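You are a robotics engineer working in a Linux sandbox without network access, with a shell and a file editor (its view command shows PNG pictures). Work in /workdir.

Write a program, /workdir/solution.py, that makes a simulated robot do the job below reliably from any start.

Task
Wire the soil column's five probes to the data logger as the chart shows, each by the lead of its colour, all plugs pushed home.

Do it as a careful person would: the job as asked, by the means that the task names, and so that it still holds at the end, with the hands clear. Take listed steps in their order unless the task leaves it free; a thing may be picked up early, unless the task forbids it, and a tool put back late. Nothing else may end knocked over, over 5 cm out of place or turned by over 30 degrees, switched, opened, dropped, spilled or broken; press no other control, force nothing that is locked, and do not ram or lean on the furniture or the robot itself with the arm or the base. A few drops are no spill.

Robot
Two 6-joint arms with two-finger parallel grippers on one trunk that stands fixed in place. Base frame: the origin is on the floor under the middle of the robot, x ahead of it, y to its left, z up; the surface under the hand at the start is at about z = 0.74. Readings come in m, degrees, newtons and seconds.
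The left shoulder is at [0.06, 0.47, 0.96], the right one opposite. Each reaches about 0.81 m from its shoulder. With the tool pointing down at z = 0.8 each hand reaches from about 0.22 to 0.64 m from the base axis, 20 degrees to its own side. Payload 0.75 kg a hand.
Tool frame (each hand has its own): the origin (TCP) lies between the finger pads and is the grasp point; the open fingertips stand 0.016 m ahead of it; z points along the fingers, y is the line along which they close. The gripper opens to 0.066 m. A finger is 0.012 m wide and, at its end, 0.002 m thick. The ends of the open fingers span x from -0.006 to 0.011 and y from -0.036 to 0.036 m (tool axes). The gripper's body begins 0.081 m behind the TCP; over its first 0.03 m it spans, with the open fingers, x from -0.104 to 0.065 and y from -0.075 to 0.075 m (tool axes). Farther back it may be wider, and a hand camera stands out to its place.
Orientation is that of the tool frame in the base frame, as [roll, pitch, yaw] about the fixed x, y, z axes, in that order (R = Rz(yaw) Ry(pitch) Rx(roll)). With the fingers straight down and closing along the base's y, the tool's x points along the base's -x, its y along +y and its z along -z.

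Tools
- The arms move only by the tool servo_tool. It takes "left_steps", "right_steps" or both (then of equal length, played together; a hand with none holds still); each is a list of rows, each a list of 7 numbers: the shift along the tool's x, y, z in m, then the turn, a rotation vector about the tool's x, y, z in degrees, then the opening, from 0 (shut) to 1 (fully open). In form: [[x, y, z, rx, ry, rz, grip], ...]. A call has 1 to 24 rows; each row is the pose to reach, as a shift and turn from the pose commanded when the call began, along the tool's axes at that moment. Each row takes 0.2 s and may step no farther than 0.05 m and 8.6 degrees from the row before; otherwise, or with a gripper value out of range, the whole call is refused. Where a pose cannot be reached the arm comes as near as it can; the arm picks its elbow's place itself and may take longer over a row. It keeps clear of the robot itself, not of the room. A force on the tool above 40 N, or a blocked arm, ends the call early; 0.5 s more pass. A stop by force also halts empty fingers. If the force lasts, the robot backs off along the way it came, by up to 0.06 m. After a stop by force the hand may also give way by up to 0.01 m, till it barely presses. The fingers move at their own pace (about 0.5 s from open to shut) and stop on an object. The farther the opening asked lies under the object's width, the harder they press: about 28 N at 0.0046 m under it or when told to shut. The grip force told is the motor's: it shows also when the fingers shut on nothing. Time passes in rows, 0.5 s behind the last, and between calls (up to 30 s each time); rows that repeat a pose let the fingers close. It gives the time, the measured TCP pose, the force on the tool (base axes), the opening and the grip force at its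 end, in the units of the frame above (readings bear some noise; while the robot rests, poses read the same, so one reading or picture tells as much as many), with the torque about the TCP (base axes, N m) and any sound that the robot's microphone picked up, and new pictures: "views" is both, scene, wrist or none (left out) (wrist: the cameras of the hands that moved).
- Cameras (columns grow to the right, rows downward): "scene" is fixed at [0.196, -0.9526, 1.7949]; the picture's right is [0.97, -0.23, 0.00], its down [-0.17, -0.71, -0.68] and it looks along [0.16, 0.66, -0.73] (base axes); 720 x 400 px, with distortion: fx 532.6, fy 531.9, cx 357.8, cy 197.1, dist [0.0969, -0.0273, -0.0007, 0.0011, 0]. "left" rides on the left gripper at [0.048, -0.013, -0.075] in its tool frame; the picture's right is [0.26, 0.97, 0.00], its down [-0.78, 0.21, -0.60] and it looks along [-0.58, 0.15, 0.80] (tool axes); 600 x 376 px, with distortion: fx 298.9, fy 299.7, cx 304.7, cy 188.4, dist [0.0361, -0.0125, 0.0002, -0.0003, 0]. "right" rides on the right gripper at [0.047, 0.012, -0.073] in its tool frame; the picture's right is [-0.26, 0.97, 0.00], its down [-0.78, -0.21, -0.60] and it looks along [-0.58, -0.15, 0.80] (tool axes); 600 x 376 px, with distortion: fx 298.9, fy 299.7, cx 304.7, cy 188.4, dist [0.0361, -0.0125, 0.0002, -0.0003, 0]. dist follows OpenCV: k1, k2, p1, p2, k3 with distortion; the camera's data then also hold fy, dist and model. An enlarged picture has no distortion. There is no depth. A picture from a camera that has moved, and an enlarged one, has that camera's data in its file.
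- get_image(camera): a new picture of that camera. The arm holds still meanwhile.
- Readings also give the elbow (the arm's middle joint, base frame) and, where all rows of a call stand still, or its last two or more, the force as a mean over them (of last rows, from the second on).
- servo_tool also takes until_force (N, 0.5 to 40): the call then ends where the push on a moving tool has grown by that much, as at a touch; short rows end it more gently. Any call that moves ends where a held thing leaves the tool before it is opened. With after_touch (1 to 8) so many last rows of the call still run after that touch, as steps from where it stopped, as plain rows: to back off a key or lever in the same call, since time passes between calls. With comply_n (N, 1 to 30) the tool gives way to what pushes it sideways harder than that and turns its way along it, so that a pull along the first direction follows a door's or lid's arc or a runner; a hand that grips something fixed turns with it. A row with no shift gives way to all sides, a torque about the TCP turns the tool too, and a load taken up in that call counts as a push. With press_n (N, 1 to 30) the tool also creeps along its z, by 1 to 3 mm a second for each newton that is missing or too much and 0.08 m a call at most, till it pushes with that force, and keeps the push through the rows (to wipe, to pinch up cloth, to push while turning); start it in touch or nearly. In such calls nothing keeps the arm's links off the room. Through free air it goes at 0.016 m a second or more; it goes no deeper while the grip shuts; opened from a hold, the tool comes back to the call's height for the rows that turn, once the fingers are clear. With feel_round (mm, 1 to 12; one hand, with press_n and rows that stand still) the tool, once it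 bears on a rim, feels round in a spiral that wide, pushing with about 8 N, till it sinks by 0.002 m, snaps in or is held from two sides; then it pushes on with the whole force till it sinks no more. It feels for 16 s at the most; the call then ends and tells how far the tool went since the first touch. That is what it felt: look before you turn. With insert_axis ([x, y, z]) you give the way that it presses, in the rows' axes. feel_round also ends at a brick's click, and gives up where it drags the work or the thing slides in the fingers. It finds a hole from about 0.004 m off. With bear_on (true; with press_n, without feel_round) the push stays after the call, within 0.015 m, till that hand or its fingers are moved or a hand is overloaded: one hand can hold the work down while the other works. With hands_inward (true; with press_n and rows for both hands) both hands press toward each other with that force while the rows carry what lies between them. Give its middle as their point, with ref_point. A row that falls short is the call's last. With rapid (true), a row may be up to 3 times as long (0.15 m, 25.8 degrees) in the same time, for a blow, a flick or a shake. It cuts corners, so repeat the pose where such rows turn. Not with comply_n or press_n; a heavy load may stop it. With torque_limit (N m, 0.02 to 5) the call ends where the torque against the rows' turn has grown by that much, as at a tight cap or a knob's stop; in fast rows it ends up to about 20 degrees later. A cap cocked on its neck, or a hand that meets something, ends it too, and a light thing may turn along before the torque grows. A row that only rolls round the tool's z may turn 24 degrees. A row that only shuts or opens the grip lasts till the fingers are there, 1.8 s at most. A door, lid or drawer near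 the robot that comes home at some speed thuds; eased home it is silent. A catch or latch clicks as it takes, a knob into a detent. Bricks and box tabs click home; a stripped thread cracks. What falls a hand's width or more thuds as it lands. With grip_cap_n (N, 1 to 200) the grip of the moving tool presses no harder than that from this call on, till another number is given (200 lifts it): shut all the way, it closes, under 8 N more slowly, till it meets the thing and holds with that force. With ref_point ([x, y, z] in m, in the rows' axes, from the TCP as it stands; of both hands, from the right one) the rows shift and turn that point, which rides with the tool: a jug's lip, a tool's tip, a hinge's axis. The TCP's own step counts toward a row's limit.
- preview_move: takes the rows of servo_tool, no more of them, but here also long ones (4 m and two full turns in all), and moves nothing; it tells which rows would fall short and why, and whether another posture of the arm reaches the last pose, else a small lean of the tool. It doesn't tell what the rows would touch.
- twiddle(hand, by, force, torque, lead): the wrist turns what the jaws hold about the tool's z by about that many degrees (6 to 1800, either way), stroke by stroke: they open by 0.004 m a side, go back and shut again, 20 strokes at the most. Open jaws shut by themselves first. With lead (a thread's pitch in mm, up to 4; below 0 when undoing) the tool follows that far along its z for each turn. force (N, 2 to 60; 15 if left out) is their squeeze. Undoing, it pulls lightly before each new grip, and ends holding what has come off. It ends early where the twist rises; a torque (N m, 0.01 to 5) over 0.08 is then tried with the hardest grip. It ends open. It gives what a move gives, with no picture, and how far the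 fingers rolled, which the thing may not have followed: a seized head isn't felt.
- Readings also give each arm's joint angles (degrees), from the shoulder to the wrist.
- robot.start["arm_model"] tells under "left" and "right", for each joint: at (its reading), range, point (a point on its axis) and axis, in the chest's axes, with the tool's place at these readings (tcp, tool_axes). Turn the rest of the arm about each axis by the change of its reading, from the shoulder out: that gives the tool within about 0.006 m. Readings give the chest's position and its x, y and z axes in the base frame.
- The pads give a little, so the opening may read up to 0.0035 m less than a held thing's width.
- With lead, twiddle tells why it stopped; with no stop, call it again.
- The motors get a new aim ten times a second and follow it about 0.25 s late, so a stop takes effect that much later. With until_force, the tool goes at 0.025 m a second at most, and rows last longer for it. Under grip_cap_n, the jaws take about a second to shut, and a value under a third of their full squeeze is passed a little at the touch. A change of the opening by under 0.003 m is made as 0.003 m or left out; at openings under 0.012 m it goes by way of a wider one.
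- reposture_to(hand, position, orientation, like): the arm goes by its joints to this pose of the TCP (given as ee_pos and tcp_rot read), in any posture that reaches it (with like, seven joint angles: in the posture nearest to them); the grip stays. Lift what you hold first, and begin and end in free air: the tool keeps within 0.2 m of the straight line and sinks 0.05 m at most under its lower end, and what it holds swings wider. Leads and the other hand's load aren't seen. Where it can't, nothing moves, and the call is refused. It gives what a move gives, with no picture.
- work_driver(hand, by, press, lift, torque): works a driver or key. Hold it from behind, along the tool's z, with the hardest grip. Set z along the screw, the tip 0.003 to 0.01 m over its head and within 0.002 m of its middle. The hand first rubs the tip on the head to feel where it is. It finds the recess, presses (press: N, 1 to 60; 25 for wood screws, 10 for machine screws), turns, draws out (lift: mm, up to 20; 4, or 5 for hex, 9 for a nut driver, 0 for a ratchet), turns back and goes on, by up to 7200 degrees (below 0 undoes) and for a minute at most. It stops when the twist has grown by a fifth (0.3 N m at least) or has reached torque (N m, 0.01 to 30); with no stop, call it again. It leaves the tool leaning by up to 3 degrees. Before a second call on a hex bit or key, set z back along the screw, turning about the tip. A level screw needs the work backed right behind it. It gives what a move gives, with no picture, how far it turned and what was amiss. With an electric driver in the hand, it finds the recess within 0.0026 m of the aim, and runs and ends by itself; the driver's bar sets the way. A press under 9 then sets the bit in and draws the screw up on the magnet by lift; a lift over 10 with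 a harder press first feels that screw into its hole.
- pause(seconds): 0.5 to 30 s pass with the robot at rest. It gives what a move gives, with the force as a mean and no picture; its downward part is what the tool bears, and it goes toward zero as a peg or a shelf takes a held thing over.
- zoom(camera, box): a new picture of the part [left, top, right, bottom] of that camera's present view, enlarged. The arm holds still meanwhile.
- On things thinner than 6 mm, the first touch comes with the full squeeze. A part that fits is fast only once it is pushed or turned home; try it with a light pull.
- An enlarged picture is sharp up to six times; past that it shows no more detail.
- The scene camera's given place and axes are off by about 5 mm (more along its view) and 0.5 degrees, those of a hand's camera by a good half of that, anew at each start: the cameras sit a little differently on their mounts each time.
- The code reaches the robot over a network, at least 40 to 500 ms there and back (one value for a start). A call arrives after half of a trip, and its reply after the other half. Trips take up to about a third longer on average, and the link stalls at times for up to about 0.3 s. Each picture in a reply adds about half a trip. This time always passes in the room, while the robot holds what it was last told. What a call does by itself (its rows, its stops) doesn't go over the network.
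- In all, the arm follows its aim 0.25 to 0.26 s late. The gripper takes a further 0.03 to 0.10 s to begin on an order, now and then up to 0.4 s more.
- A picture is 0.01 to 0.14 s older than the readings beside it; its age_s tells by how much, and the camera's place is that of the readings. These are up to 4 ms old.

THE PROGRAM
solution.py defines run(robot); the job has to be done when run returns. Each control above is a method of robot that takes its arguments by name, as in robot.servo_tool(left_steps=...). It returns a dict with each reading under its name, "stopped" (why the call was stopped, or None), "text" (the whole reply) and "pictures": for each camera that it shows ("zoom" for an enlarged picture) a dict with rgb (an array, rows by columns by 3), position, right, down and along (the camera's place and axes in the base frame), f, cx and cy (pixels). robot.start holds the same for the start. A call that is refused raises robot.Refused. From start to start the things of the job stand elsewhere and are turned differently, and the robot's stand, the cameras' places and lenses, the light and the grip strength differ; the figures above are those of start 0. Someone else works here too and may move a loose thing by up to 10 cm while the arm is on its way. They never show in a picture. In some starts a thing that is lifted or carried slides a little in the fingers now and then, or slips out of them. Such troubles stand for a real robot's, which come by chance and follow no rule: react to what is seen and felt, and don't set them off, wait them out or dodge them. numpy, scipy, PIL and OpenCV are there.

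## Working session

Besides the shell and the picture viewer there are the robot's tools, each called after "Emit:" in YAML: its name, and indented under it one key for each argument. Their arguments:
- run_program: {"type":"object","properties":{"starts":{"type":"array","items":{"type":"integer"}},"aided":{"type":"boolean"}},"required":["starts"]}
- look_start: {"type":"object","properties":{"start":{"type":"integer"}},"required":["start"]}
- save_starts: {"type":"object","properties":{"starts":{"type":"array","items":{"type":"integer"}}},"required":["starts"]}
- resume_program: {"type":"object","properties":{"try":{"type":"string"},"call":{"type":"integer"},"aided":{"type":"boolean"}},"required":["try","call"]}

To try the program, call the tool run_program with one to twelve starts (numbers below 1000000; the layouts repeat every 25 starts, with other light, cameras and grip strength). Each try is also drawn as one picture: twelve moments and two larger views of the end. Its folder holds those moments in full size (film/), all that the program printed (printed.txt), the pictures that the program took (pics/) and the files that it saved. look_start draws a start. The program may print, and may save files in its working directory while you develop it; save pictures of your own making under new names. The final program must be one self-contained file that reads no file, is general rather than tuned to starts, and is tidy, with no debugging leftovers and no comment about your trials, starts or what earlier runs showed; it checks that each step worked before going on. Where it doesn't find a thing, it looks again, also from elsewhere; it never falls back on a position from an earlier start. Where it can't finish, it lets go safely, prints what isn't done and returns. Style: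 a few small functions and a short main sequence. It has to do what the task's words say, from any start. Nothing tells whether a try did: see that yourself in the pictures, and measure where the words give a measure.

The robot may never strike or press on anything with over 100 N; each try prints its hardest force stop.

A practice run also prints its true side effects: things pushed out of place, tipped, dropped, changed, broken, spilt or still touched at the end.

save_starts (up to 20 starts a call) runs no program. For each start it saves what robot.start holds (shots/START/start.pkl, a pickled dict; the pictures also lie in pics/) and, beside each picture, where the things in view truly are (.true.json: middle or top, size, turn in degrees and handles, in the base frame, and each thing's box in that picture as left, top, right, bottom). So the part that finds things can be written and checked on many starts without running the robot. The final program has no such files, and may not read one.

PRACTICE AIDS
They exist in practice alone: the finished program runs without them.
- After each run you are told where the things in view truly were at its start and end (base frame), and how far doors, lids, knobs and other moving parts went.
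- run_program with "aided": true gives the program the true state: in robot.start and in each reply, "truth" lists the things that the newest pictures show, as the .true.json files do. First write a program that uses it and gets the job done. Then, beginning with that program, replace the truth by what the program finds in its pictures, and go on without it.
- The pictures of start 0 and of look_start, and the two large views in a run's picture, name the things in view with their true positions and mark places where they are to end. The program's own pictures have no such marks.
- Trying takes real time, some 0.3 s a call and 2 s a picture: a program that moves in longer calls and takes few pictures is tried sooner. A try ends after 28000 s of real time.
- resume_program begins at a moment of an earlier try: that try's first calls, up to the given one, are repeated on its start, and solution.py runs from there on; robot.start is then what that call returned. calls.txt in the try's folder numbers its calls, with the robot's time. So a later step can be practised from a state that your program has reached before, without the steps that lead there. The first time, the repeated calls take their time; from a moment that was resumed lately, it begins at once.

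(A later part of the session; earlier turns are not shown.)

View /workdir/v/a.png

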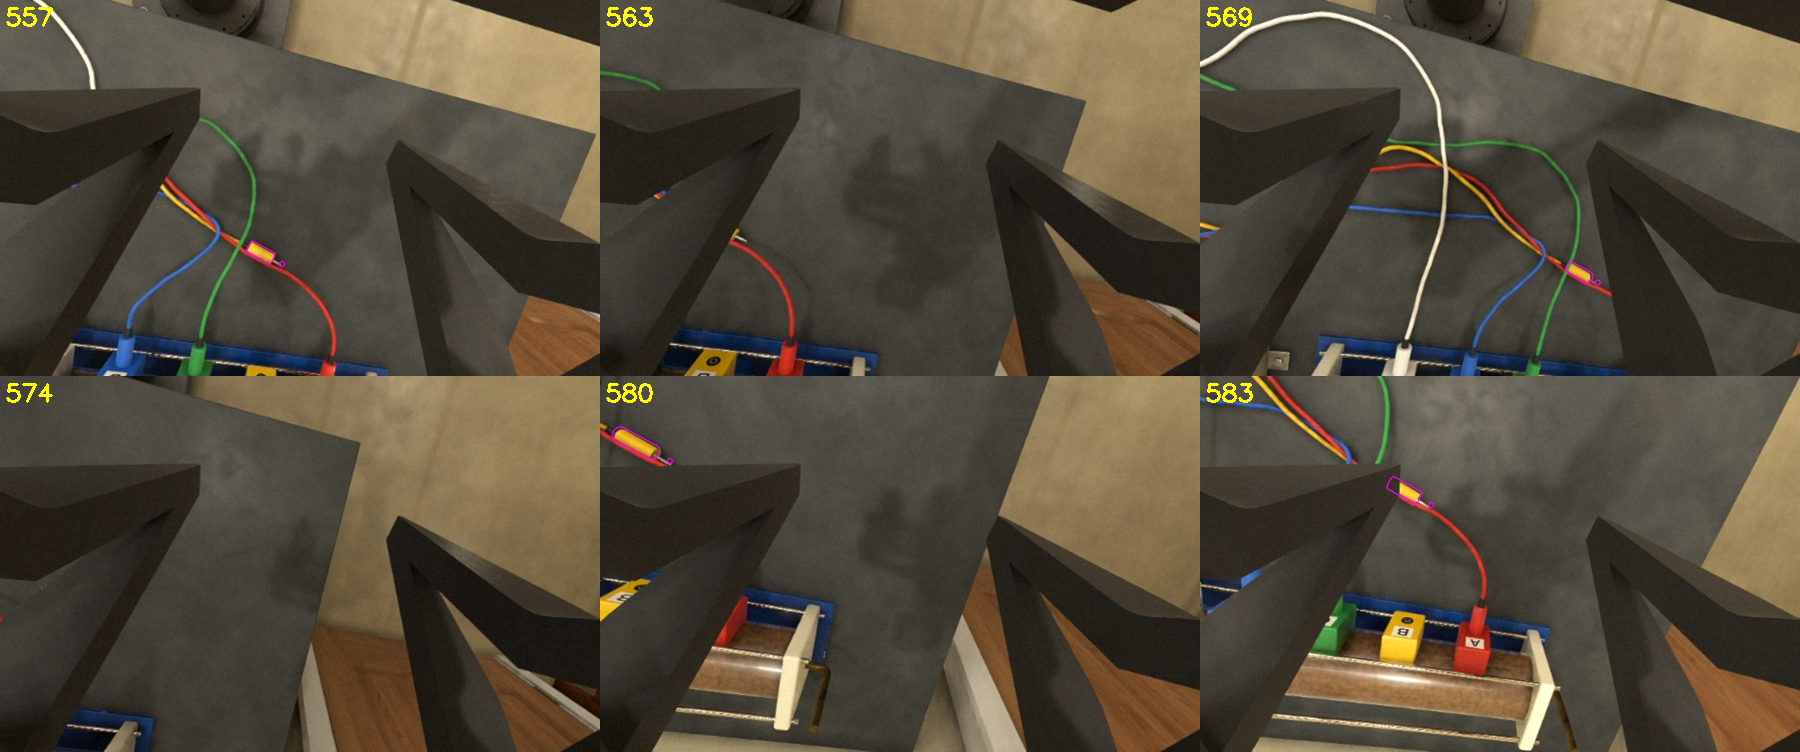

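```bash
cd /workdir && wc -l src/*.py && cat src/a_head.py src/b_arm.py
```

```text
   97 src/a_head.py
  227 src/b_arm.py
  173 src/c_sockets.py
  219 src/d_plugs.py
   78 src/e_chart.py
  251 src/f_pick.py
  173 src/g_insert.py
  116 src/h_main.py
   30 src/z_debug.py
 1364 total
"""Wire the soil column's probes to the data logger, as the wall chart shows.

The left hand serves the probes and the right hand the logger.  Each hand first
calibrates itself on its row of sockets; then it takes one plug at a time from
the bench, measures it in the fingers and pushes it home.
"""
from collections import namedtuple
from copy import copy
from itertools import chain, combinations, product

import cv2
import numpy as np
from scipy.ndimage import map_coordinates
from scipy.optimize import least_squares, linear_sum_assignment
from scipy.spatial.transform import Rotation

COLOURS = ("red", "yellow", "green", "blue", "white")
UP = np.array([0.0, 0.0, 1.0])
BENCH_Z = 0.74

# Sizes of the parts, in m.
PLUG_RADIUS = 0.007
PLUG_HALF = 0.0155               # half the length of the coloured barrel
PLUG_TIP = 0.029                 # from the barrel's middle to the pin's tip
BOOT_LENGTH, BOOT_RADIUS = 0.012, 0.0044     # the black sleeve between barrel and cord
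CORD_RADIUS = 0.0022
SLACK_LENGTH = 0.66              # a lead spans this much without pulling at its plugs
SOCKET_RADIUS = 0.006            # of the black disc
SOCKET_Z = BENCH_Z + 0.054
SOCKET_PITCH = {"left": 0.070, "right": 0.045}
FIXTURE = {"left": (0.25, 0.095), "right": (0.13, 0.103)}      # half width and height
ROW_Y = {"left": 0.22, "right": -0.15}      # where each hand begins to look for its sockets

# The robot.
JOINTS = [0, 1, 3, 4, 5, 6]
PLAY = np.radians([0.15, 0.85, 0.45, 0.2, 0.33, 0.2])   # lag of each joint by friction
SOFTNESS = np.radians([0.3, 0.2, 0.17, 0.6, 0.33, 3.0])     # how far each joint gives per N m
JOINT_STEP = np.array([0.1, 0.08, 0.08, 0.14, 0.14, 0.14])   # rad in one row, at most
FULL_OPENING = 0.066
FINGERTIP = 0.016
FINGER_CORNERS = np.array([[0.007, -0.0335, FINGERTIP], [0.007, 0.0335, FINGERTIP]])
HOLD = np.array([-0.0015, 0.0, 0.012])   # where the barrel's middle lies between the fingers
BODY = [(np.array([-1.0, -1.0, 0.0]), np.array([0.175, 1.0, 0.848])),       # the robot's base plate and shoulders
        (np.array([-1.0, 0.4, 0.0]), np.array([0.18, 0.6, 0.93])),
        (np.array([-1.0, -0.6, 0.0]), np.array([0.18, -0.4, 0.93]))]
HELD_WIDTH = 0.0127
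HOME_DEPTH = 0.015               # of the pin's tip in the socket
HOME_GAP = 0.002                 # a plug that seems to stand off by more is not home
ENTERED = 0.008                  # a pin this deep stays in its socket
DROOP = 0.0012                   # a pin lies this far under its socket's middle
SAFE_Z = 0.88                    # above it the fingers clear everything on the bench
REACH_Y = {"left": 0.05, "right": -0.15}     # how far to its own side a hand's plugs lie at least
AT_FOOT = 0.05                   # a plug this near under the sockets is first drawn onto the open bench
NEAR_EDGE = 0.26                 # a plug this far before the sockets is near the bench's edge
CROWDED = 0.05                   # share of the place for the fingers that other leads may take
ATTEMPTS = 8                     # for one plug
ROUNDS = 3


class Trouble(Exception):
    """A step did not work."""


# ---------------------------------------------------------------- geometry

def rot(vector):
    return cv2.Rodrigues(np.asarray(vector, float))[0]


def rotvec(matrix):
    return Rotation.from_matrix(matrix).as_rotvec()


def unit(vector):
    return vector / np.linalg.norm(vector, axis=-1, keepdims=True)


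def level(heading):
    """The level direction with this heading (degrees from the base's x)."""
    return np.array([np.cos(np.radians(heading)), np.sin(np.radians(heading)), 0.0])


def heading_of(vector):
    return np.degrees(np.arctan2(vector[1], vector[0]))


def tool_axes(heading, tilt, roll=0.0):
    """Fingers down, tilted towards the heading and then rolled about it (degrees)."""
    heading, tilt, roll = np.radians([heading, tilt, roll])
    return rot([0, 0, heading]) @ rot([roll, 0, 0]) @ rot([0, -tilt, 0]) @ np.diag([-1.0, 1.0, -1.0])


def clearance(points, boxes):
    """How far each point stays outside all the boxes (pairs of low and high corner)."""
    return np.min([np.maximum(low - points, points - high).max(-1) for low, high in boxes], axis=0)


# ---------------------------------------------------------------- arm and camera

class Arm:
    """One arm.  Poses are those of the real fingers: the readings plus the calibration."""

    def __init__(self, robot, side):
        self.robot, self.side = robot, side
        self.sign = 1 if side == "left" else -1
        model, chest = robot.start["arm_model"][side], np.array(robot.start["chest position"])
        self.axes = unit(np.array(model["axis"])[JOINTS])
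        self.points = np.array(model["point"])[JOINTS] + chest
        self.zero = np.radians(model["at"])[JOINTS]
        self.limits = np.radians(model["range"])[JOINTS]
        self.tcp = np.array(model["tcp"]) + chest
        self.tcp_axes = Rotation.from_matrix(np.array(model["tool_axes"]).T).as_matrix()
        self.errors = np.zeros(12)   # joint offsets, camera's shift (tool axes) and turn (own axes)
        self.play = np.zeros(6)      # how far the command leads each joint
        self.opening = FULL_OPENING
        self.still = True
        self.snapped = False         # whether a snap has been heard since this was last reset
        self.view = None             # the last whole picture
        self.read(robot.start)

    def forward(self, joints):
        """Place, axes and Jacobian of the TCP."""
        turn, shift, axes, points = np.eye(3), np.zeros(3), [], []
        for axis, point, angle in zip(self.axes, self.points, joints - self.zero):
            axes.append(turn @ axis)
            points.append(turn @ point + shift)
            step = rot(axis * angle)
            shift, turn = turn @ (point - step @ point) + shift, turn @ step
        place, axes = turn @ self.tcp + shift, np.array(axes)
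        return place, turn @ self.tcp_axes, np.vstack([np.cross(axes, place - points).T, axes.T])

    def inverse(self, place, axes, joints):
        """The joint angles near the given ones that reach a pose, or None."""
        for _ in range(40):
            now, now_axes, jacobian = self.forward(joints)
            miss = np.r_[place - now, rotvec(axes @ now_axes.T)]
            if np.abs(miss).max() < 2e-5:
                return joints
            step = np.linalg.solve(jacobian.T @ jacobian + 1e-6 * np.eye(6), jacobian.T @ miss)
            joints = joints + step * min(1.0, 0.4 / np.abs(step).max())
        return None

    def posture(self, place, axes):
        """Readings at which the fingers have this pose, elbow up and wrist bent down, or None."""
        joints = self.inverse(place, axes, self.zero)
        if joints is None:
            return None
        if joints[4] < 0:
            joints = joints * [1, 1, 1, 1, -1, 1] + [0, 0, 0, np.pi, 0, np.pi]
        joints = (joints - self.errors[:6] + np.pi) % (2 * np.pi) - np.pi
        return joints if self.room(joints) > 0 else None

    def room(self, joints):
        """Degrees to spare before a joint's limit, the stretched elbow or the straight wrist."""
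        spare = np.degrees(np.minimum(joints - self.limits[:, 0], self.limits[:, 1] - joints))
        return min(spare.min() - 3, np.degrees(joints[2]) - 12, np.degrees(joints[4]) - 6)

    def reaches(self, poses, room=3):
        """Whether the arm can go through these poses, without coming near a limit or swinging round."""
        postures = []
        for place, axes in poses:
            postures.append(self.posture(place, axes))
            if postures[-1] is None or self.room(postures[-1]) < room:
                return False
        return np.ptp(postures, axis=0).max() < 1.2

    def may_go(self, poses):
        """Whether the robot would let the hand go through these poses."""
        rows = self.rows([self.posture(place, axes) for place, axes in poses])
        return "fall short" not in self.robot.preview_move(**{self.side + "_steps": rows})["text"]

    def read(self, reply):
        angles = np.radians(reply[self.side + "_joint angles"])[JOINTS]
        axes = Rotation.from_euler("xyz", reply[self.side + "_tcp_rot"], degrees=True).as_matrix()
        joints = self.inverse(np.array(reply[self.side + "_ee_pos"]), axes, angles)
        self.joints = angles if joints is None or np.abs(joints - angles).max() > 0.02 else joints
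        self.force = np.array(reply[self.side + "_ft_force"])  # DEBUG
        self.width = reply[self.side + "_width"]
        self.snapped = self.snapped or "snap" in reply["text"]

    def pose(self):
        return self.forward(self.joints + self.errors[:6])[:2]

    def rows(self, commands):
        """Rows for servo_tool that lead through these commanded joint angles."""
        origin, frame, _ = self.forward(self.joints + self.play)
        rows = []
        for command in commands:
            place, axes, _ = self.forward(command)
            row = np.r_[(place - origin) @ frame, np.degrees(rotvec(frame.T @ axes)), self.opening / FULL_OPENING]
            rows.append(row)
        if np.linalg.norm(rows[0][:3]) > 0.04 or np.linalg.norm(rows[0][3:6]) > 7:
            rows.insert(0, np.r_[rows[0][:6] / 2, rows[0][6]])
        return np.array(rows).tolist()

    def send(self, commands):
        try:
            reply = self.robot.servo_tool(**{self.side + "_steps": self.rows(commands)})
        except self.robot.Refused as refusal:
            raise Trouble(f"a move was refused: {refusal}")
        self.read(reply)
        self.play = np.zeros(6) if reply["stopped"] else commands[-1] - self.joints
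        self.still = False
        return reply

    def move(self, place, axes=None, step=0.035):
        """Go smoothly to a pose by the joints, leading each by its play."""
        goal = self.posture(np.asarray(place, float), self.pose()[1] if axes is None else axes)
        if goal is None:
            raise Trouble("the place is out of reach")
        start, way = self.joints, goal - self.joints
        play = np.where(np.abs(way) > 3e-4, PLAY * np.sign(way), self.play)
        speeds = np.abs([self.forward(start + way * part)[2] @ way for part in (0, 0.5, 1)])
        count = int(max(np.linalg.norm(speeds[:, :3], axis=1).max() / step,
                        np.linalg.norm(speeds[:, 3:], axis=1).max() / 0.11, (np.abs(way) / JOINT_STEP).max())) + 1
        steps = np.convolve(np.ones(count), np.ones(3 if count > 1 and step > 0.02 else 1))
        commands = start + play + np.outer(np.cumsum(steps) / steps.sum(), way)
        for first in range(0, len(commands), 23):
            reply = self.send(commands[first:first + 23])
            self.play = np.clip(self.play, -PLAY, PLAY)
            trace(self, place, axes, reply)
            if reply["stopped"]:
                raise Trouble(f"the {self.side} arm was stopped")

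    def press(self, place, axes, force):
        """Lean into a pose close by with this force, leading the soft joints so that the hand doesn't sag."""
        goal = self.posture(place, axes)
        if goal is None:
            raise Trouble("the place is out of reach")
        jacobian = self.forward(goal)[2]
        onward = np.linalg.solve(jacobian, np.r_[force, 0, 0, 0])
        return self.send([goal + PLAY * np.sign(onward) + SOFTNESS * (force @ jacobian[:3])])

    def relax(self):
        """Stop leaning on whatever the hand touches."""
        self.send([self.joints + np.clip(self.play, -PLAY, PLAY)])

    def rest(self):
        """Wait until the arm has stopped swinging."""
        for _ in range(6):
            if self.still:
                break
            before = self.joints
            self.read(self.robot.pause(seconds=0.5))
            self.play = self.play + before - self.joints
            self.still = np.abs(self.joints - before).max() < 0.001

    def grip(self, opening):
        self.opening = opening
        if self.send([self.joints + self.play])["stopped"]:      # a stop halts the fingers, too
            self.send([self.joints])

    def look(self):
        self.rest()
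        self.view = View(self, self.robot.get_image(camera=self.side)["pictures"][self.side])
        return self.view

    def zoom(self, points, margin=25):
        """An enlarged picture of these points."""
        self.rest()
        wide = copy(self.view)
        wide.joints = self.joints
        wide.update(self.errors)
        pixels, size = wide.project(points), np.array(wide.rgb.shape[1::-1])
        half = size / 2 * min(((np.ptp(pixels, axis=0) + 2 * margin) / size).max(), 1)
        middle = np.clip((pixels.min(0) + pixels.max(0)) / 2, half, size - half)
        box = [int(edge) for edge in np.r_[middle - half, middle + half]]
        return View(self, self.robot.zoom(camera=self.side, box=box)["pictures"]["zoom"])

    def look_from(self, place, axes):
        self.move(place, axes)
        return self.look()


class View:
    """A picture from a hand's camera, with the camera's calibrated pose."""

    def __init__(self, arm, picture):
        self.arm, self.joints, self.rgb = arm, arm.joints, np.ascontiguousarray(picture["rgb"])
        self.focal = np.array([picture["f"], picture.get("fy", picture["f"])])
        self.middle = np.array([picture["cx"], picture["cy"]])
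        self.dist = np.array(picture.get("dist", np.zeros(5)), float)
        place, axes, _ = arm.forward(self.joints)
        camera = Rotation.from_matrix(np.array([picture["right"], picture["down"], picture["along"]]).T)
        self.mount = (np.array(picture["position"]) - place) @ axes, axes.T @ camera.as_matrix()
        self.update(arm.errors)

    def update(self, errors):
        self.hand = self.arm.forward(self.joints + errors[:6])[:2]
        self.place = self.hand[0] + self.hand[1] @ (self.mount[0] + errors[6:9])
        self.axes = self.hand[1] @ self.mount[1] @ rot(errors[9:])

    def project(self, points):
        x, y, depth = np.moveaxis((points - self.place) @ self.axes, -1, 0)
        depth = np.maximum(depth, 1e-3)
        x, y = x / depth, y / depth
        square = np.minimum(x * x + y * y, 2.0)
        k1, k2, p1, p2 = self.dist[:4]
        scale = 1 + k1 * square + k2 * square ** 2
        bent = [x * scale + 2 * p1 * x * y + p2 * (square + 2 * x * x),
                y * scale + 2 * p2 * x * y + p1 * (square + 2 * y * y)]
        return np.stack(bent, -1) * self.focal + self.middle

    def rays(self, pixels):
        """Directions through these pixels, scaled to unit depth."""
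        flat = (np.reshape(pixels, (-1, 1, 2)) - self.middle) / self.focal
        flat = cv2.undistortPoints(flat, np.eye(3), self.dist).reshape(-1, 2)
        return np.c_[flat, np.ones(len(flat))] @ self.axes.T

    def on_level(self, pixels, height):
        """Where the rays through these pixels meet a level plane."""
        rays = self.rays(pixels)
        return self.place + rays * (height - self.place[2]) / np.minimum(rays[:, 2:], -0.05)

    def shows(self, pixels, margin=0):
        size = np.array(self.rgb.shape[1::-1])
        return np.all((pixels >= margin) & (pixels <= size - 1 - margin), axis=-1)

    def sample(self, points):
        """The picture's colours at a grid of points in the room."""
        pixels = self.project(points).astype(np.float32)
        return cv2.remap(self.rgb, pixels, None, cv2.INTER_LINEAR)
```

```bash
cd /workdir && cat src/d_plugs.py; cat t56.py
```

```text
# ---------------------------------------------------------------- plugs

def tint(rgb, colour):
    """How strongly each pixel shows this colour."""
    red, green, blue = np.moveaxis(rgb.astype(np.float32), -1, 0)
    if colour == "white":
        return np.maximum(np.min([red, green, 1.2 * blue, 3.2 * blue - 1.5 * np.minimum(red, green)], axis=0), 0)
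    strength = {"red": red - green - np.abs(green - blue),
                "yellow": np.minimum(red, green) - 1.2 * blue - np.maximum(red - 1.5 * green, 0),
                "green": 1.5 * (green - np.maximum(red, blue)),
                "blue": 1.3 * (blue - np.maximum(red, green))}[colour]
    return np.maximum(strength, 0)


def rim(x, radius):
    turn = np.linspace(0, 2 * np.pi, 36, endpoint=False)
    return np.c_[np.full(len(turn), x), radius * np.cos(turn), radius * np.sin(turn)]


BARREL = np.vstack([rim(end * (PLUG_HALF - back), PLUG_RADIUS - inset)
                    for end in (-1, 1) for back, inset in ((0, 0.0007), (0.0007, 0))])
DISC = np.vstack([rim(0, SOCKET_RADIUS), rim(0.0006, SOCKET_RADIUS)])


class Part:
    """A plug (its barrel's middle), a socket (its mouth) or a place on a cord; x points the way the pin goes in."""

    def __init__(self, middle, axes, quality=0.0):
        self.middle, self.axes, self.quality = middle, axes, quality
        self.inset = 0.0             # how far inside its fitted outline the picture's edges lie
        self.crowding = 0.0          # how closely other leads lie round it

    @property
    def pin(self):
        return self.axes[:, 0]

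    def at(self, distance):
        """Points on the plug's axis, so far ahead of its middle."""
        return self.middle + np.multiply.outer(distance, self.pin)

    def carried(self, place, axes):
        """This plug, given in the frame of a hand, when the hand has that pose."""
        return Part(place + axes @ self.middle, axes @ self.axes, self.quality)

    def seen_from(self, place, axes):
        return Part((self.middle - place) @ axes, axes.T @ self.axes, self.quality)


class Socket(Part):
    """A socket, with how far the work on it has got."""

    def __init__(self, middle, axes):
        super().__init__(middle, axes)
        self.partner = None          # the socket for the lead's other end
        self.gap = None              # how far its plug stands off; None while it is empty
        self.snapped = False         # whether the last push was heard to snap
        self.attempts = 0

    @property
    def done(self):
        return self.gap is not None and self.gap < (HOME_GAP if self.snapped else HOME_GAP / 3)


def outline(view, shape, plug, count=64):
    """Evenly spaced points of the barrel's outline (plug's frame), with their normals in the picture."""
    pixels = view.project(plug.middle + shape @ plug.axes.T)
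    hull = cv2.convexHull(pixels.astype(np.float32), returnPoints=False).ravel()
    hull = np.r_[hull, hull[0]]
    edges = np.diff(pixels[hull], axis=0)
    run = np.r_[0, np.cumsum(np.linalg.norm(edges, axis=1))]
    marks = np.linspace(0, run[-1], count, endpoint=False)
    points = np.column_stack([np.interp(marks, run, values) for values in shape[hull].T])
    normals = unit(edges[np.searchsorted(run, marks, side="right") - 1])[:, ::-1] * [1, -1]
    return points, normals


def fit_outline(view, strength, shape, guess, spread, reaches=(0.004, 0.003, 0.002, 0.001)):
    """Lay a shape's outline on the edges in a picture.  spread: how far it may shift, pitch and yaw."""
    def moved(change):
        return Part(guess.middle + guess.axes @ change[:3], guess.axes @ rot([0, *change[3:5]]))

    def pixels(change, points):
        part = moved(change)
        return view.project(part.middle + points @ part.axes.T)

    scale = view.focal[0] / np.linalg.norm(guess.middle - view.place)
    noise = max(0.5, 0.00015 * scale)
    change, spread = np.zeros(6), np.r_[spread, 0.5]      # the last: pixels by which edges seem to lie inside
    for reach in reaches:
        points, normals = outline(view, shape, moved(change))
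        starts = pixels(change, points)
        steps = np.linspace(-1, 1, 41) * max(reach * scale, 3)
        profile = sample_at(strength, starts[:, None] + normals[:, None] * steps[:, None])
        fall = np.clip(profile[:, :-4] - profile[:, 4:], 0, None)
        weights = np.clip(fall - 0.6 * fall.max(1, keepdims=True), 0, None) + 1e-6
        weights *= np.abs(steps[2:-2] - steps[2:-2][fall.argmax(1), None]) < 3.5
        edges = starts + normals * (weights @ steps[2:-2] / weights.sum(1))[:, None]
        contrast = profile[:, :20].max(1) - profile[:, 20:].min(1)
        good = (contrast > 0.3 * np.median(profile[:, :8]) + 5) & view.shows(edges, 1)
        tolerance = max(reach * scale / noise / 4, 1.5)

        def misses(change):
            return (((pixels(change, points) - edges) * normals).sum(1)[good] - change[5]) / noise

        def costs(change):
            miss = misses(change) / tolerance
            return np.r_[tolerance * np.sign(miss) * np.sqrt(np.log1p(miss ** 2)), 2 * change / spread]

        change = least_squares(costs, change, x_scale=spread, max_nfev=8).x
    part = moved(change)
    part.quality = np.sum(np.abs(misses(change)) < 2.5) / len(points)
    part.inset = change[5] / scale
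    return part


def fit_plug(view, colour, guess, *limits):
    return fit_outline(view, cv2.GaussianBlur(tint(view.rgb, colour), (0, 0), 0.7), BARREL, guess, *limits)


def fit_lying(view, colour, guess):
    """A plug on the bench: lying flat unless it clearly rests on a cord."""
    plug = fit_plug(view, colour, guess, [0.02, 0.02, 0.003, 0.03, 0.4])
    if plug.quality > 0.75:
        return plug
    propped = fit_plug(view, colour, guess, [0.02, 0.02, 0.006, 0.2, 0.4])
    clearer = propped.quality > plug.quality + 0.12
    return propped if clearer and propped.middle[2] > min(guess.middle[2], plug.middle[2]) - 0.002 else plug


def fit_socket(view, guess):
    """The socket as this picture shows it, or the guess where it doesn't show well."""
    value = cv2.GaussianBlur(view.rgb.max(2).astype(np.float32), (0, 0), 0.6)
    socket = fit_outline(view, value.max() - value, DISC, guess, [0.003, 0.01, 0.01, 0.005, 0.005])
    say('   socket',((socket.middle-guess.middle)*1000).round(1),round(socket.quality,2))
    return Part(socket.middle, guess.axes, socket.quality) if socket.quality > 0.5 else guess


def barrel_kernels(cell):
    along, across = np.meshgrid(*[np.arange(-0.021, 0.0211, cell)] * 2, indexing="ij")
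    for heading in range(0, 180, 15):
        x, y = np.abs(rot([0, 0, -np.radians(heading)])[:2, :2] @ [along.ravel(), across.ravel()])
        inside, beside = (x < 0.014) & (y < 0.0065), (x < 0.014) & (y > 0.011) & (y < 0.015)
        yield heading, (inside / inside.sum() - beside / beside.sum()).reshape(along.shape).astype(np.float32)


def pin_evidence(view, strength, plug):
    """Above zero where the bright pin is ahead of the barrel and the black boot and the cord behind it."""
    def along(image, distances):
        pixels = view.project(plug.at(np.array(distances))[:, None] + np.outer([-0.001, 0, 0.001], plug.axes[:, 1]))
        return np.where(view.shows(pixels), sample_at(image, pixels), np.nan).max(1)

    inner = np.nanmedian(np.r_[along(strength, [-0.008, 0, 0.008]), 1])
    cord, bright = np.array([0.032, 0.035, 0.038]), np.array([0.022, 0.0235, 0.025])
    grey = view.rgb.min(2).astype(np.float32)
    ends = [np.nan_to_num(along(strength, -end * cord) / inner).clip(0, 0.8).mean()
            + np.nan_to_num(along(grey, end * bright) / 200, nan=0.3).clip(0, 0.8).mean() for end in (1, -1)]
    return ends[0] - ends[1]


def find_plugs(view, colour, boxes):
    """The plugs of one colour that lie on the bench, neither in nor behind one of the boxes."""
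    cell = 0.0015
    xs, ys = np.arange(0.17, boxes[0][0][0] + 0.03, cell), view.place[1] + np.arange(-0.35, 0.35, cell)
    grid = np.stack(np.broadcast_arrays(xs[:, None], ys, BENCH_Z + PLUG_RADIUS), -1)
    top, strength = tint(view.sample(grid), colour), cv2.GaussianBlur(tint(view.rgb, colour), (0, 0), 0.6)
    headings, responses = zip(*[(heading, cv2.filter2D(top, -1, kernel)) for heading, kernel in barrel_kernels(cell)])
    back = unit(view.place - grid)
    free = np.minimum(clearance(grid, boxes[:2]), clearance(grid + back * (SOCKET_Z - grid[..., 2:]) / back[..., 2:], boxes))
    best = np.max(responses, axis=0) * (back[..., 2] > 0.5) * (free > -0.002)
    plugs = []
    for _ in range(6):
        row, column = np.unravel_index(best.argmax(), best.shape)
        if best[row, column] < 30:
            break
        cv2.circle(best, (int(column), int(row)), int(0.022 / cell), 0, -1)
        heading = headings[np.argmax([response[row, column] for response in responses])]
        plug = fit_lying(view, colour, Part(grid[row, column], rot([0, 0, np.radians(heading)])))
        evidence = pin_evidence(view, strength, plug)
        right_size = -0.0005 < plug.inset < 0.0009       # a cord is thinner, a raised plug looks thicker
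        if plug.quality > 0.5 and right_size and clearance(plug.middle, boxes[:2]) > -0.002:
            axes = plug.axes if evidence > 0 else plug.axes * [-1, -1, 1]
            plugs.append(Part(plug.middle, axes, plug.quality * min(0.6 + 0.7 * abs(evidence), 1)))
            plugs[-1].crowding = crowding(view, colour, plug)
    return plugs


def crowding(view, colour, part, scale=1.0):
    """How much of the place where the fingers would close on this plug or cord is taken by other leads."""
    along, across = np.meshgrid(np.linspace(-0.01, 0.01, 9), np.linspace(-0.015, 0.015, 31))
    rgb = view.sample(part.middle + scale * np.stack([along, across], -1) @ part.axes[:, :2].T)
    limits = {other: 45 for other in COLOURS} | {"white": 1.6 * np.median(tint(view.rgb, "white")) + 50}
    taken = np.any([tint(rgb, other) > limits[other] for other in COLOURS if other != colour], axis=0)
    return np.mean(taken & (tint(rgb, colour) < limits[colour]))


def cord_behind(view, colour, part, reach):
    """The place a centimetre on where the picture best shows a cord that runs back from this one, or so far beside it."""
    blur = 0.001 * view.focal[0] / np.linalg.norm(part.middle - view.place)
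    strength, heading = cv2.GaussianBlur(tint(view.rgb, colour), (0, 0), blur), heading_of(part.pin)
    ways = [(part.middle + shift * level(heading + 90), heading + turn)
            for shift in np.arange(-reach, reach + 0.0005, 0.001) for turn in range(-32, 33, 4)]
    lines = np.array([start - np.outer(np.linspace(0.002, 0.02, 10), level(way)) for start, way in ways])
    pixels = view.project(lines)
    scores = (sample_at(strength, pixels) * view.shows(pixels)).mean(1)
    return Part(lines[scores.argmax(), 4], rot([0, 0, np.radians(ways[scores.argmax()][1])]), scores.max())


def trace_cord(view, colour, plug):
    """Places on a plug's cord, a centimetre apart, as far as the picture shows it."""
    strength = tint(view.rgb, colour)
    dull = np.median(strength) if colour == "white" else 0
    bright = max(sample_at(strength, view.project(plug.at(np.linspace(-0.01, 0.01, 5)))).mean(), dull + 50)
    boot = view.on_level(view.project(plug.at(-PLUG_HALF - BOOT_LENGTH)), BENCH_Z + PLUG_RADIUS)[0]
    place, cord = Part(boot - (PLUG_RADIUS - CORD_RADIUS) * UP, plug.axes), []
    while len(cord) < 28 and (place := cord_behind(view, colour, place, 0.002)).quality > dull + 0.3 * (bright - dull):
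        cord.append(place)
    return cord


from lib import *
import lib,sys
run,col,a,b=sys.argv[1],sys.argv[2],int(sys.argv[3]),int(sys.argv[4])
arms,socks,L,lines=replay('runs/'+run)
S={arms[s]:{k:Socket(p.middle,p.axes) for k,p in socks[s].items()} for s in arms}
B=obstacles(S);ims=[]
orig=lib.fit_lying
for c in range(a,b):
    if L[c][0]!='get_image': continue
    v=view_at(arms,L,c);got=[]
    def f(view,colour,guess):
        p=orig(view,colour,guess);got.append(p);return p
    lib.fit_lying=f
    r=find_plugs(v,col,B)
    print(c,[(p.middle.round(3).tolist(),round(p.quality,2),round(p.inset*1000,2)) for p in got[:3]],len(r))
    im=np.ascontiguousarray(v.rgb[...,::-1]);cv2.putText(im,str(c),(5,25),0,0.8,(0,255,255),2);ims.append(im)
    for p in got[:1]: draw(im,v,p)
mosaic(ims[:6],'v/a.png',3,1.0)
```

```bash
cd /workdir && cat src/f_pick.py
```

```text
# ---------------------------------------------------------------- taking a plug from the bench

def obstacles(sockets):
    """Boxes that the hands keep out of: the two fixtures, the wall, the robot's body and the plugs in the sockets."""
    fixtures, plugs = [], []
    for arm, row in sockets.items():
        half, height = FIXTURE[arm.side]
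        x, y, _ = np.mean([socket.middle for socket in row.values()], axis=0)
        fixtures.append((np.array([x, y - half, 0.0]), np.array([x + 0.2, y + half, BENCH_Z + height])))
        plugs += [(socket.middle - [0.05, 0.008, 0.06], socket.middle + [0.0, 0.008, 0.008])
                  for socket in row.values() if socket.gap is not None]
    wall = np.array([x + 0.12, -2.0, 0.0]), np.full(3, 2.0)
    return [*fixtures, wall, *BODY, *plugs]


def hand_points(opening):
    """Points on the outside of the fingers, their rail and the cameras, in the tool's frame."""
    def sheet(first, second):
        return np.linspace(np.linspace(*first, 4), np.linspace(*second, 4), 9).reshape(-1, 3)

    tip, knuckle = opening / 2 + 0.002, opening / 2 + 0.028
    half = np.vstack([
        sheet(([-0.004, tip, FINGERTIP], [0.009, tip, FINGERTIP]), ([-0.03, knuckle, -0.053], [0.022, knuckle, -0.053])),
        sheet(([-0.022, 0, -0.078], [0.02, 0, -0.078]), ([-0.022, 0.076, -0.078], [0.02, 0.076, -0.078])),
        [[-0.104, 0.022, -0.095], [0.065, 0.025, -0.072]]])
    return np.vstack([half, half * [1, -1, 1]])


def hand_clearance(place, axes, opening, boxes):
    return clearance(place + hand_points(opening) @ axes.T, boxes).min()


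def travel(arm, place, axes):
    """Go to a pose above the height of the fixtures."""
    here, now = arm.pose()
    if here[2] < SAFE_Z - 0.01 and arm.reaches([(here, now), ([*here[:2], SAFE_Z], now)], 0):
        arm.move([*here[:2], SAFE_Z])
    arm.move(place, axes)


def scan(arm, colours, boxes):
    """Look over this hand's half of the bench; returns the clearest plug seen of each colour."""
    found = {}
    arm.opening = FULL_OPENING
    for x, y, tilt in SCAN:
        place, axes = np.array([x, y * arm.sign, 0.98]), tool_axes(0, tilt)
        wanted = [colour for colour in colours if colour not in found or found[colour].quality < 0.78]
        if wanted and arm.posture(place, axes) is not None:
            travel(arm, place, axes)
            view = arm.look()
            for colour in wanted:
                for plug in find_plugs(view, colour, boxes):
                    clearer = colour not in found or plug.quality > found[colour].quality
                    if clearer and plug.middle[1] * arm.sign > REACH_Y[arm.side]:
                        found[colour] = plug
    return found


# Place and tilt of the hand for looking over the bench.
SCAN = ((0.33, 0.27, -25), (0.33, 0.42, -25), (0.33, 0.12, -25), (0.33, 0.57, -25), (0.43, 0.5, -15), (0.43, 0.35, -15),
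        (0.43, 0.2, -15), (0.39, 0.1, -10), (0.26, 0.2, -25), (0.26, 0.35, -25), (0.26, 0.5, -25))


def views_of(arm, plug, sides, boxes, wide=False):
    """Pictures of a plug from each of these sides in turn (degrees from the way its pin points); wide ones show its cord."""
    pixel_row, distance, tilts = (280, 0.3, (-32, -20)) if wide else (125, 0.23, (10, -5, 25))
    arm.opening = FULL_OPENING
    for side in sides:
        for turn, tilt, roll in product((0, 40, -40, 90, -90, 180), tilts, (0, 15, -15)):
            axes = tool_axes(heading_of(plug.pin) + (side + turn) * arm.sign, tilt, roll)
            place = aim(arm.view, plug.middle, pixel_row, distance, axes)
            if hand_clearance(place, axes, arm.opening, boxes) > 0.015 and arm.reaches([(place, axes)], 5):
                travel(arm, place, axes)
                yield arm.look()
                break


def look_closely(arm, colour, guess, boxes, attempt):
    """Find a plug again from close by, from further sides if need be."""
    for view in views_of(arm, guess, (0, -60, 35) if attempt % 2 == 0 else (35, -30, -80), boxes):
        plugs = [plug for plug in find_plugs(view, colour, boxes)
                 if plug.quality > 0.7 - 0.03 * attempt and np.linalg.norm(plug.middle - guess.middle) < 0.15]
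        say('  close',len(LOG)-1,[(p.middle.round(3).tolist(),round(heading_of(p.pin)),float(round(p.pin[2],2)),float(round(p.quality,2))) for p in plugs])
        if plugs:
            return max(plugs, key=lambda plug: plug.quality)
    raise Trouble(f"the {colour} plug was not found")


Grasp = namedtuple("Grasp", "roll turn tilt opening radius")
BARREL_GRASPS = list(map(Grasp._make, product(range(-25, 26, 5), (0, 180), (15, 10, 22, 0), (0.028, 0.024, 0.021),
                                              [PLUG_RADIUS])))
CORD_GRASPS = list(map(Grasp._make, product((0, 10, -10, 18, -18, 25, -25), (0, 180), (10, 0), [0.016], [CORD_RADIUS])))


def grasp_pose(part, grasp, height):
    """The hand's pose for this grasp, so far above the place where the fingertips meet the bench."""
    heading = heading_of(part.pin) + grasp.turn
    axes = tool_axes(heading, grasp.tilt + np.degrees(part.pin[2]) * np.cos(np.radians(grasp.turn)), grasp.roll)
    downward = tool_axes(heading, 0, grasp.roll)[:, 2]
    return part.middle - axes @ HOLD - (height + PLUG_RADIUS - grasp.radius) * downward, axes


def plan_grasp(arm, part, grasps, boxes, margin):
    """The most upright of these grasps that the arm reaches with this margin to the boxes, or None."""
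    plans = []
    for grasp in grasps:
        free = min(hand_clearance(*grasp_pose(part, grasp, height), grasp.opening, boxes) for height in (0, 0.025))
        cost = abs(grasp.roll) + abs(grasp.tilt - 15) * 0.7 - 1000 * grasp.opening + 4000 * max(0.008 - free, 0)
        if free > margin:
            plans.append((cost + grasp.turn / 3, grasp))
    for _, grasp in sorted(plans):
        poses = [grasp_pose(part, grasp, height) for height in (0.11, 0.04, -0.004)]
        if arm.reaches(poses) and arm.may_go(poses):
            return grasp
    return None


def descend(arm, poses):
    """Go down through these poses, but no farther once the fingers rest on something."""
    for place, axes in poses:
        arm.move(place, axes)
        if place[2] < BENCH_Z + 0.032 and arm.pose()[0][2] > place[2] + 0.006:
            break


def pull(arm, place, axes):
    """Move with a lead in the fingers, and let it go where it catches."""
    try:
        arm.move(place, axes)
    except Trouble:
        arm.grip(0.028)
        raise


def pick(arm, colour, plug, grasp):
    """Take a plug from the bench and lift it; returns it in the hand's frame."""
    say('  plan',tuple(grasp),round(plug.crowding,2))
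    arm.opening = grasp.opening
    arm.move(*grasp_pose(plug, grasp, 0.11))
    arm.move(*grasp_pose(plug, grasp, 0.035))
    plug = fit_lying(arm.look(), colour, plug)
    say('  hover',len(LOG)-1,plug.middle,plug.pin[2].round(2),round(heading_of(plug.pin),1),round(plug.quality,2))
    if plug.quality < 0.5:
        raise Trouble(f"the {colour} plug has moved")
    slant = abs(np.sin(np.radians(grasp.roll))) / 2       # a rolled hand meets the bench with one finger first
    descend(arm, [grasp_pose(plug, grasp, height + slant * arm.opening) for height in (0.02, 0.009, 0.003, 0.0005)])
    if abs(grasp.roll) > 5:
        arm.grip(0.018)
        descend(arm, [grasp_pose(plug, grasp, slant * 0.015)])
    arm.grip(0)
    held = plug.seen_from(*arm.pose())
    say('  grip',arm.width,held.middle,arm.force)
    if abs(arm.width - HELD_WIDTH) > 0.002:
        arm.grip(grasp.opening)
        raise Trouble(f"the fingers did not close on the {colour} plug alone")
    place, axes = grasp_pose(plug, grasp, 0.085)
    pull(arm, place - 0.015 * plug.pin, axes)
    if grasp.turn:
        raise Trouble(f"the {colour} plug has to be gripped the other way round")
    return Part(np.array([held.middle[0], 0, HOLD[2]]), rot(np.cross(held.pin, unit(held.pin * [1, 0, 1]))) @ held.axes)


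def free_spots(view, colour, plug, socket):
    """Places on the open bench, some way from this plug; those with few leads and towards its cord come first."""
    spots, side = [], view.arm.side
    for turn, distance in product(range(-135, 136, 45), (0.07, 0.13)):
        x, y, z = plug.middle - distance * level(heading_of(plug.pin) + turn)
        spot = np.array([socket.middle[0] - np.clip(socket.middle[0] - x, 0.12, 0.24), y, z])
        if np.linalg.norm(spot - plug.middle) > 0.05 and y * view.arm.sign > REACH_Y[side] + 0.05:
            spots.append((crowding(view, colour, Part(spot, plug.axes), 2.0) + abs(turn) / 1500 + distance, spot))
    return [spot for _, spot in sorted(spots, key=lambda pair: pair[0])]


def plan_drag(view, colour, plug, socket, boxes):
    """A place on a plug's cord, a grasp for it and the hand's poses that draw the plug to a free spot, or None."""
    arm, spots, far_end = view.arm, free_spots(view, colour, plug, socket), socket.partner.middle
    places = [cord for cord in trace_cord(view, colour, plug) if crowding(view, colour, cord, 0.7) < CROWDED / 2]
    first = 4 * (socket.attempts - 1) % max(len(places), 1)      # each attempt begins farther along the cord
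    for grasp, cord in product(CORD_GRASPS, places[first:] + places[:first]):
        length = np.linalg.norm(cord.middle - plug.middle)
        for spot in spots if plan_grasp(arm, cord, [grasp], boxes, 0.005) else ():
            goal = Part(spot + unit(spot - plug.middle) * length + (cord.middle[2] - spot[2]) * UP, cord.axes)
            slack = max(SLACK_LENGTH - length, np.linalg.norm(cord.middle - far_end)) - np.linalg.norm(goal.middle - far_end)
            drawing = [grasp_pose(cord, grasp, 0.02), grasp_pose(goal, grasp, 0.02), grasp_pose(goal, grasp, 0.006)]
            free = slack > 0 and hand_clearance(*drawing[-1], 0.028, boxes) > 0.01
            if free and arm.reaches(drawing) and arm.may_go(drawing):
                say('  drag',len(LOG)-1,tuple(grasp),'plug',plug.middle,'cord',cord.middle,'spot',spot,round(plug.crowding,2))
                return cord, grasp, drawing
    return None


def take_cord(arm, colour, cord, grasp, boxes):
    """Look at a cord from close above and pinch it.  Returns whether the fingers hold it, and no other."""
    arm.opening = grasp.opening
    for height in (0.11, 0.035):
        arm.move(*grasp_pose(cord, grasp, height))
    view = arm.look()
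    seen = Part(cord_behind(view, colour, Part(cord.at(0.01), cord.axes), 0.02).middle, cord.axes)
    say('  cordhover',len(LOG)-1,((seen.middle-cord.middle)*1000).round(1),round(crowding(view, colour, seen, 0.6),2))
    if crowding(view, colour, seen, 0.6) > CROWDED or not plan_grasp(arm, seen, [grasp], boxes, 0.001):
        return False
    descend(arm, [grasp_pose(seen, grasp, height) for height in (0.025, 0.01, 0.003, -0.003)])
    arm.grip(0)
    say('  cordgrip',arm.width,arm.force)
    return 0.001 < arm.width < 0.004


def drag(arm, colour, plug, socket, boxes):
    """Draw a plug over the bench by its cord.  Returns whether the hand found a place to try."""
    for view in chain([arm.view], views_of(arm, plug, (0, 45, -45), boxes, wide=True)):
        if plan := plan_drag(view, colour, plug, socket, boxes):
            cord, grasp, drawing = plan
            for pose in drawing if take_cord(arm, colour, cord, grasp, boxes) else ():
                pull(arm, *pose)
            let_go(arm)
            return True
    return False


def over_bench(arm, spot, headings, heights):
    """Poses at these heights over a spot on the bench, for the first of the headings that the arm reaches."""
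    for heading in headings:
        poses = [(np.array([*spot[:2], BENCH_Z + height]), tool_axes(heading * arm.sign, 15)) for height in heights]
        if arm.reaches(poses):
            return poses
    return []


def put_down(arm, spot):
    """Lay whatever the fingers hold on the bench at this spot, and open them."""
    if arm.opening == 0 and arm.width > 0.001:
        for pose in over_bench(arm, spot, (80, 60, 100, 40, 0, -40), (0.11, 0.045, 0.03, 0.024, 0.0205)):
            arm.move(*pose)
    arm.grip(0.028)
    if arm.pose()[0][2] < SAFE_Z - 0.03:
        back_off(arm, 0.06)


def let_go(arm):
    """Take the load off the hand, open it a little and lift it clear."""
    arm.relax()
    arm.grip(0.024)
    back_off(arm, 0.045)


def back_off(arm, distance):
    """Draw the hand back along its fingers."""
    place, axes = arm.pose()
    arm.move(place - distance * axes[:, 2], step=0.015)
```

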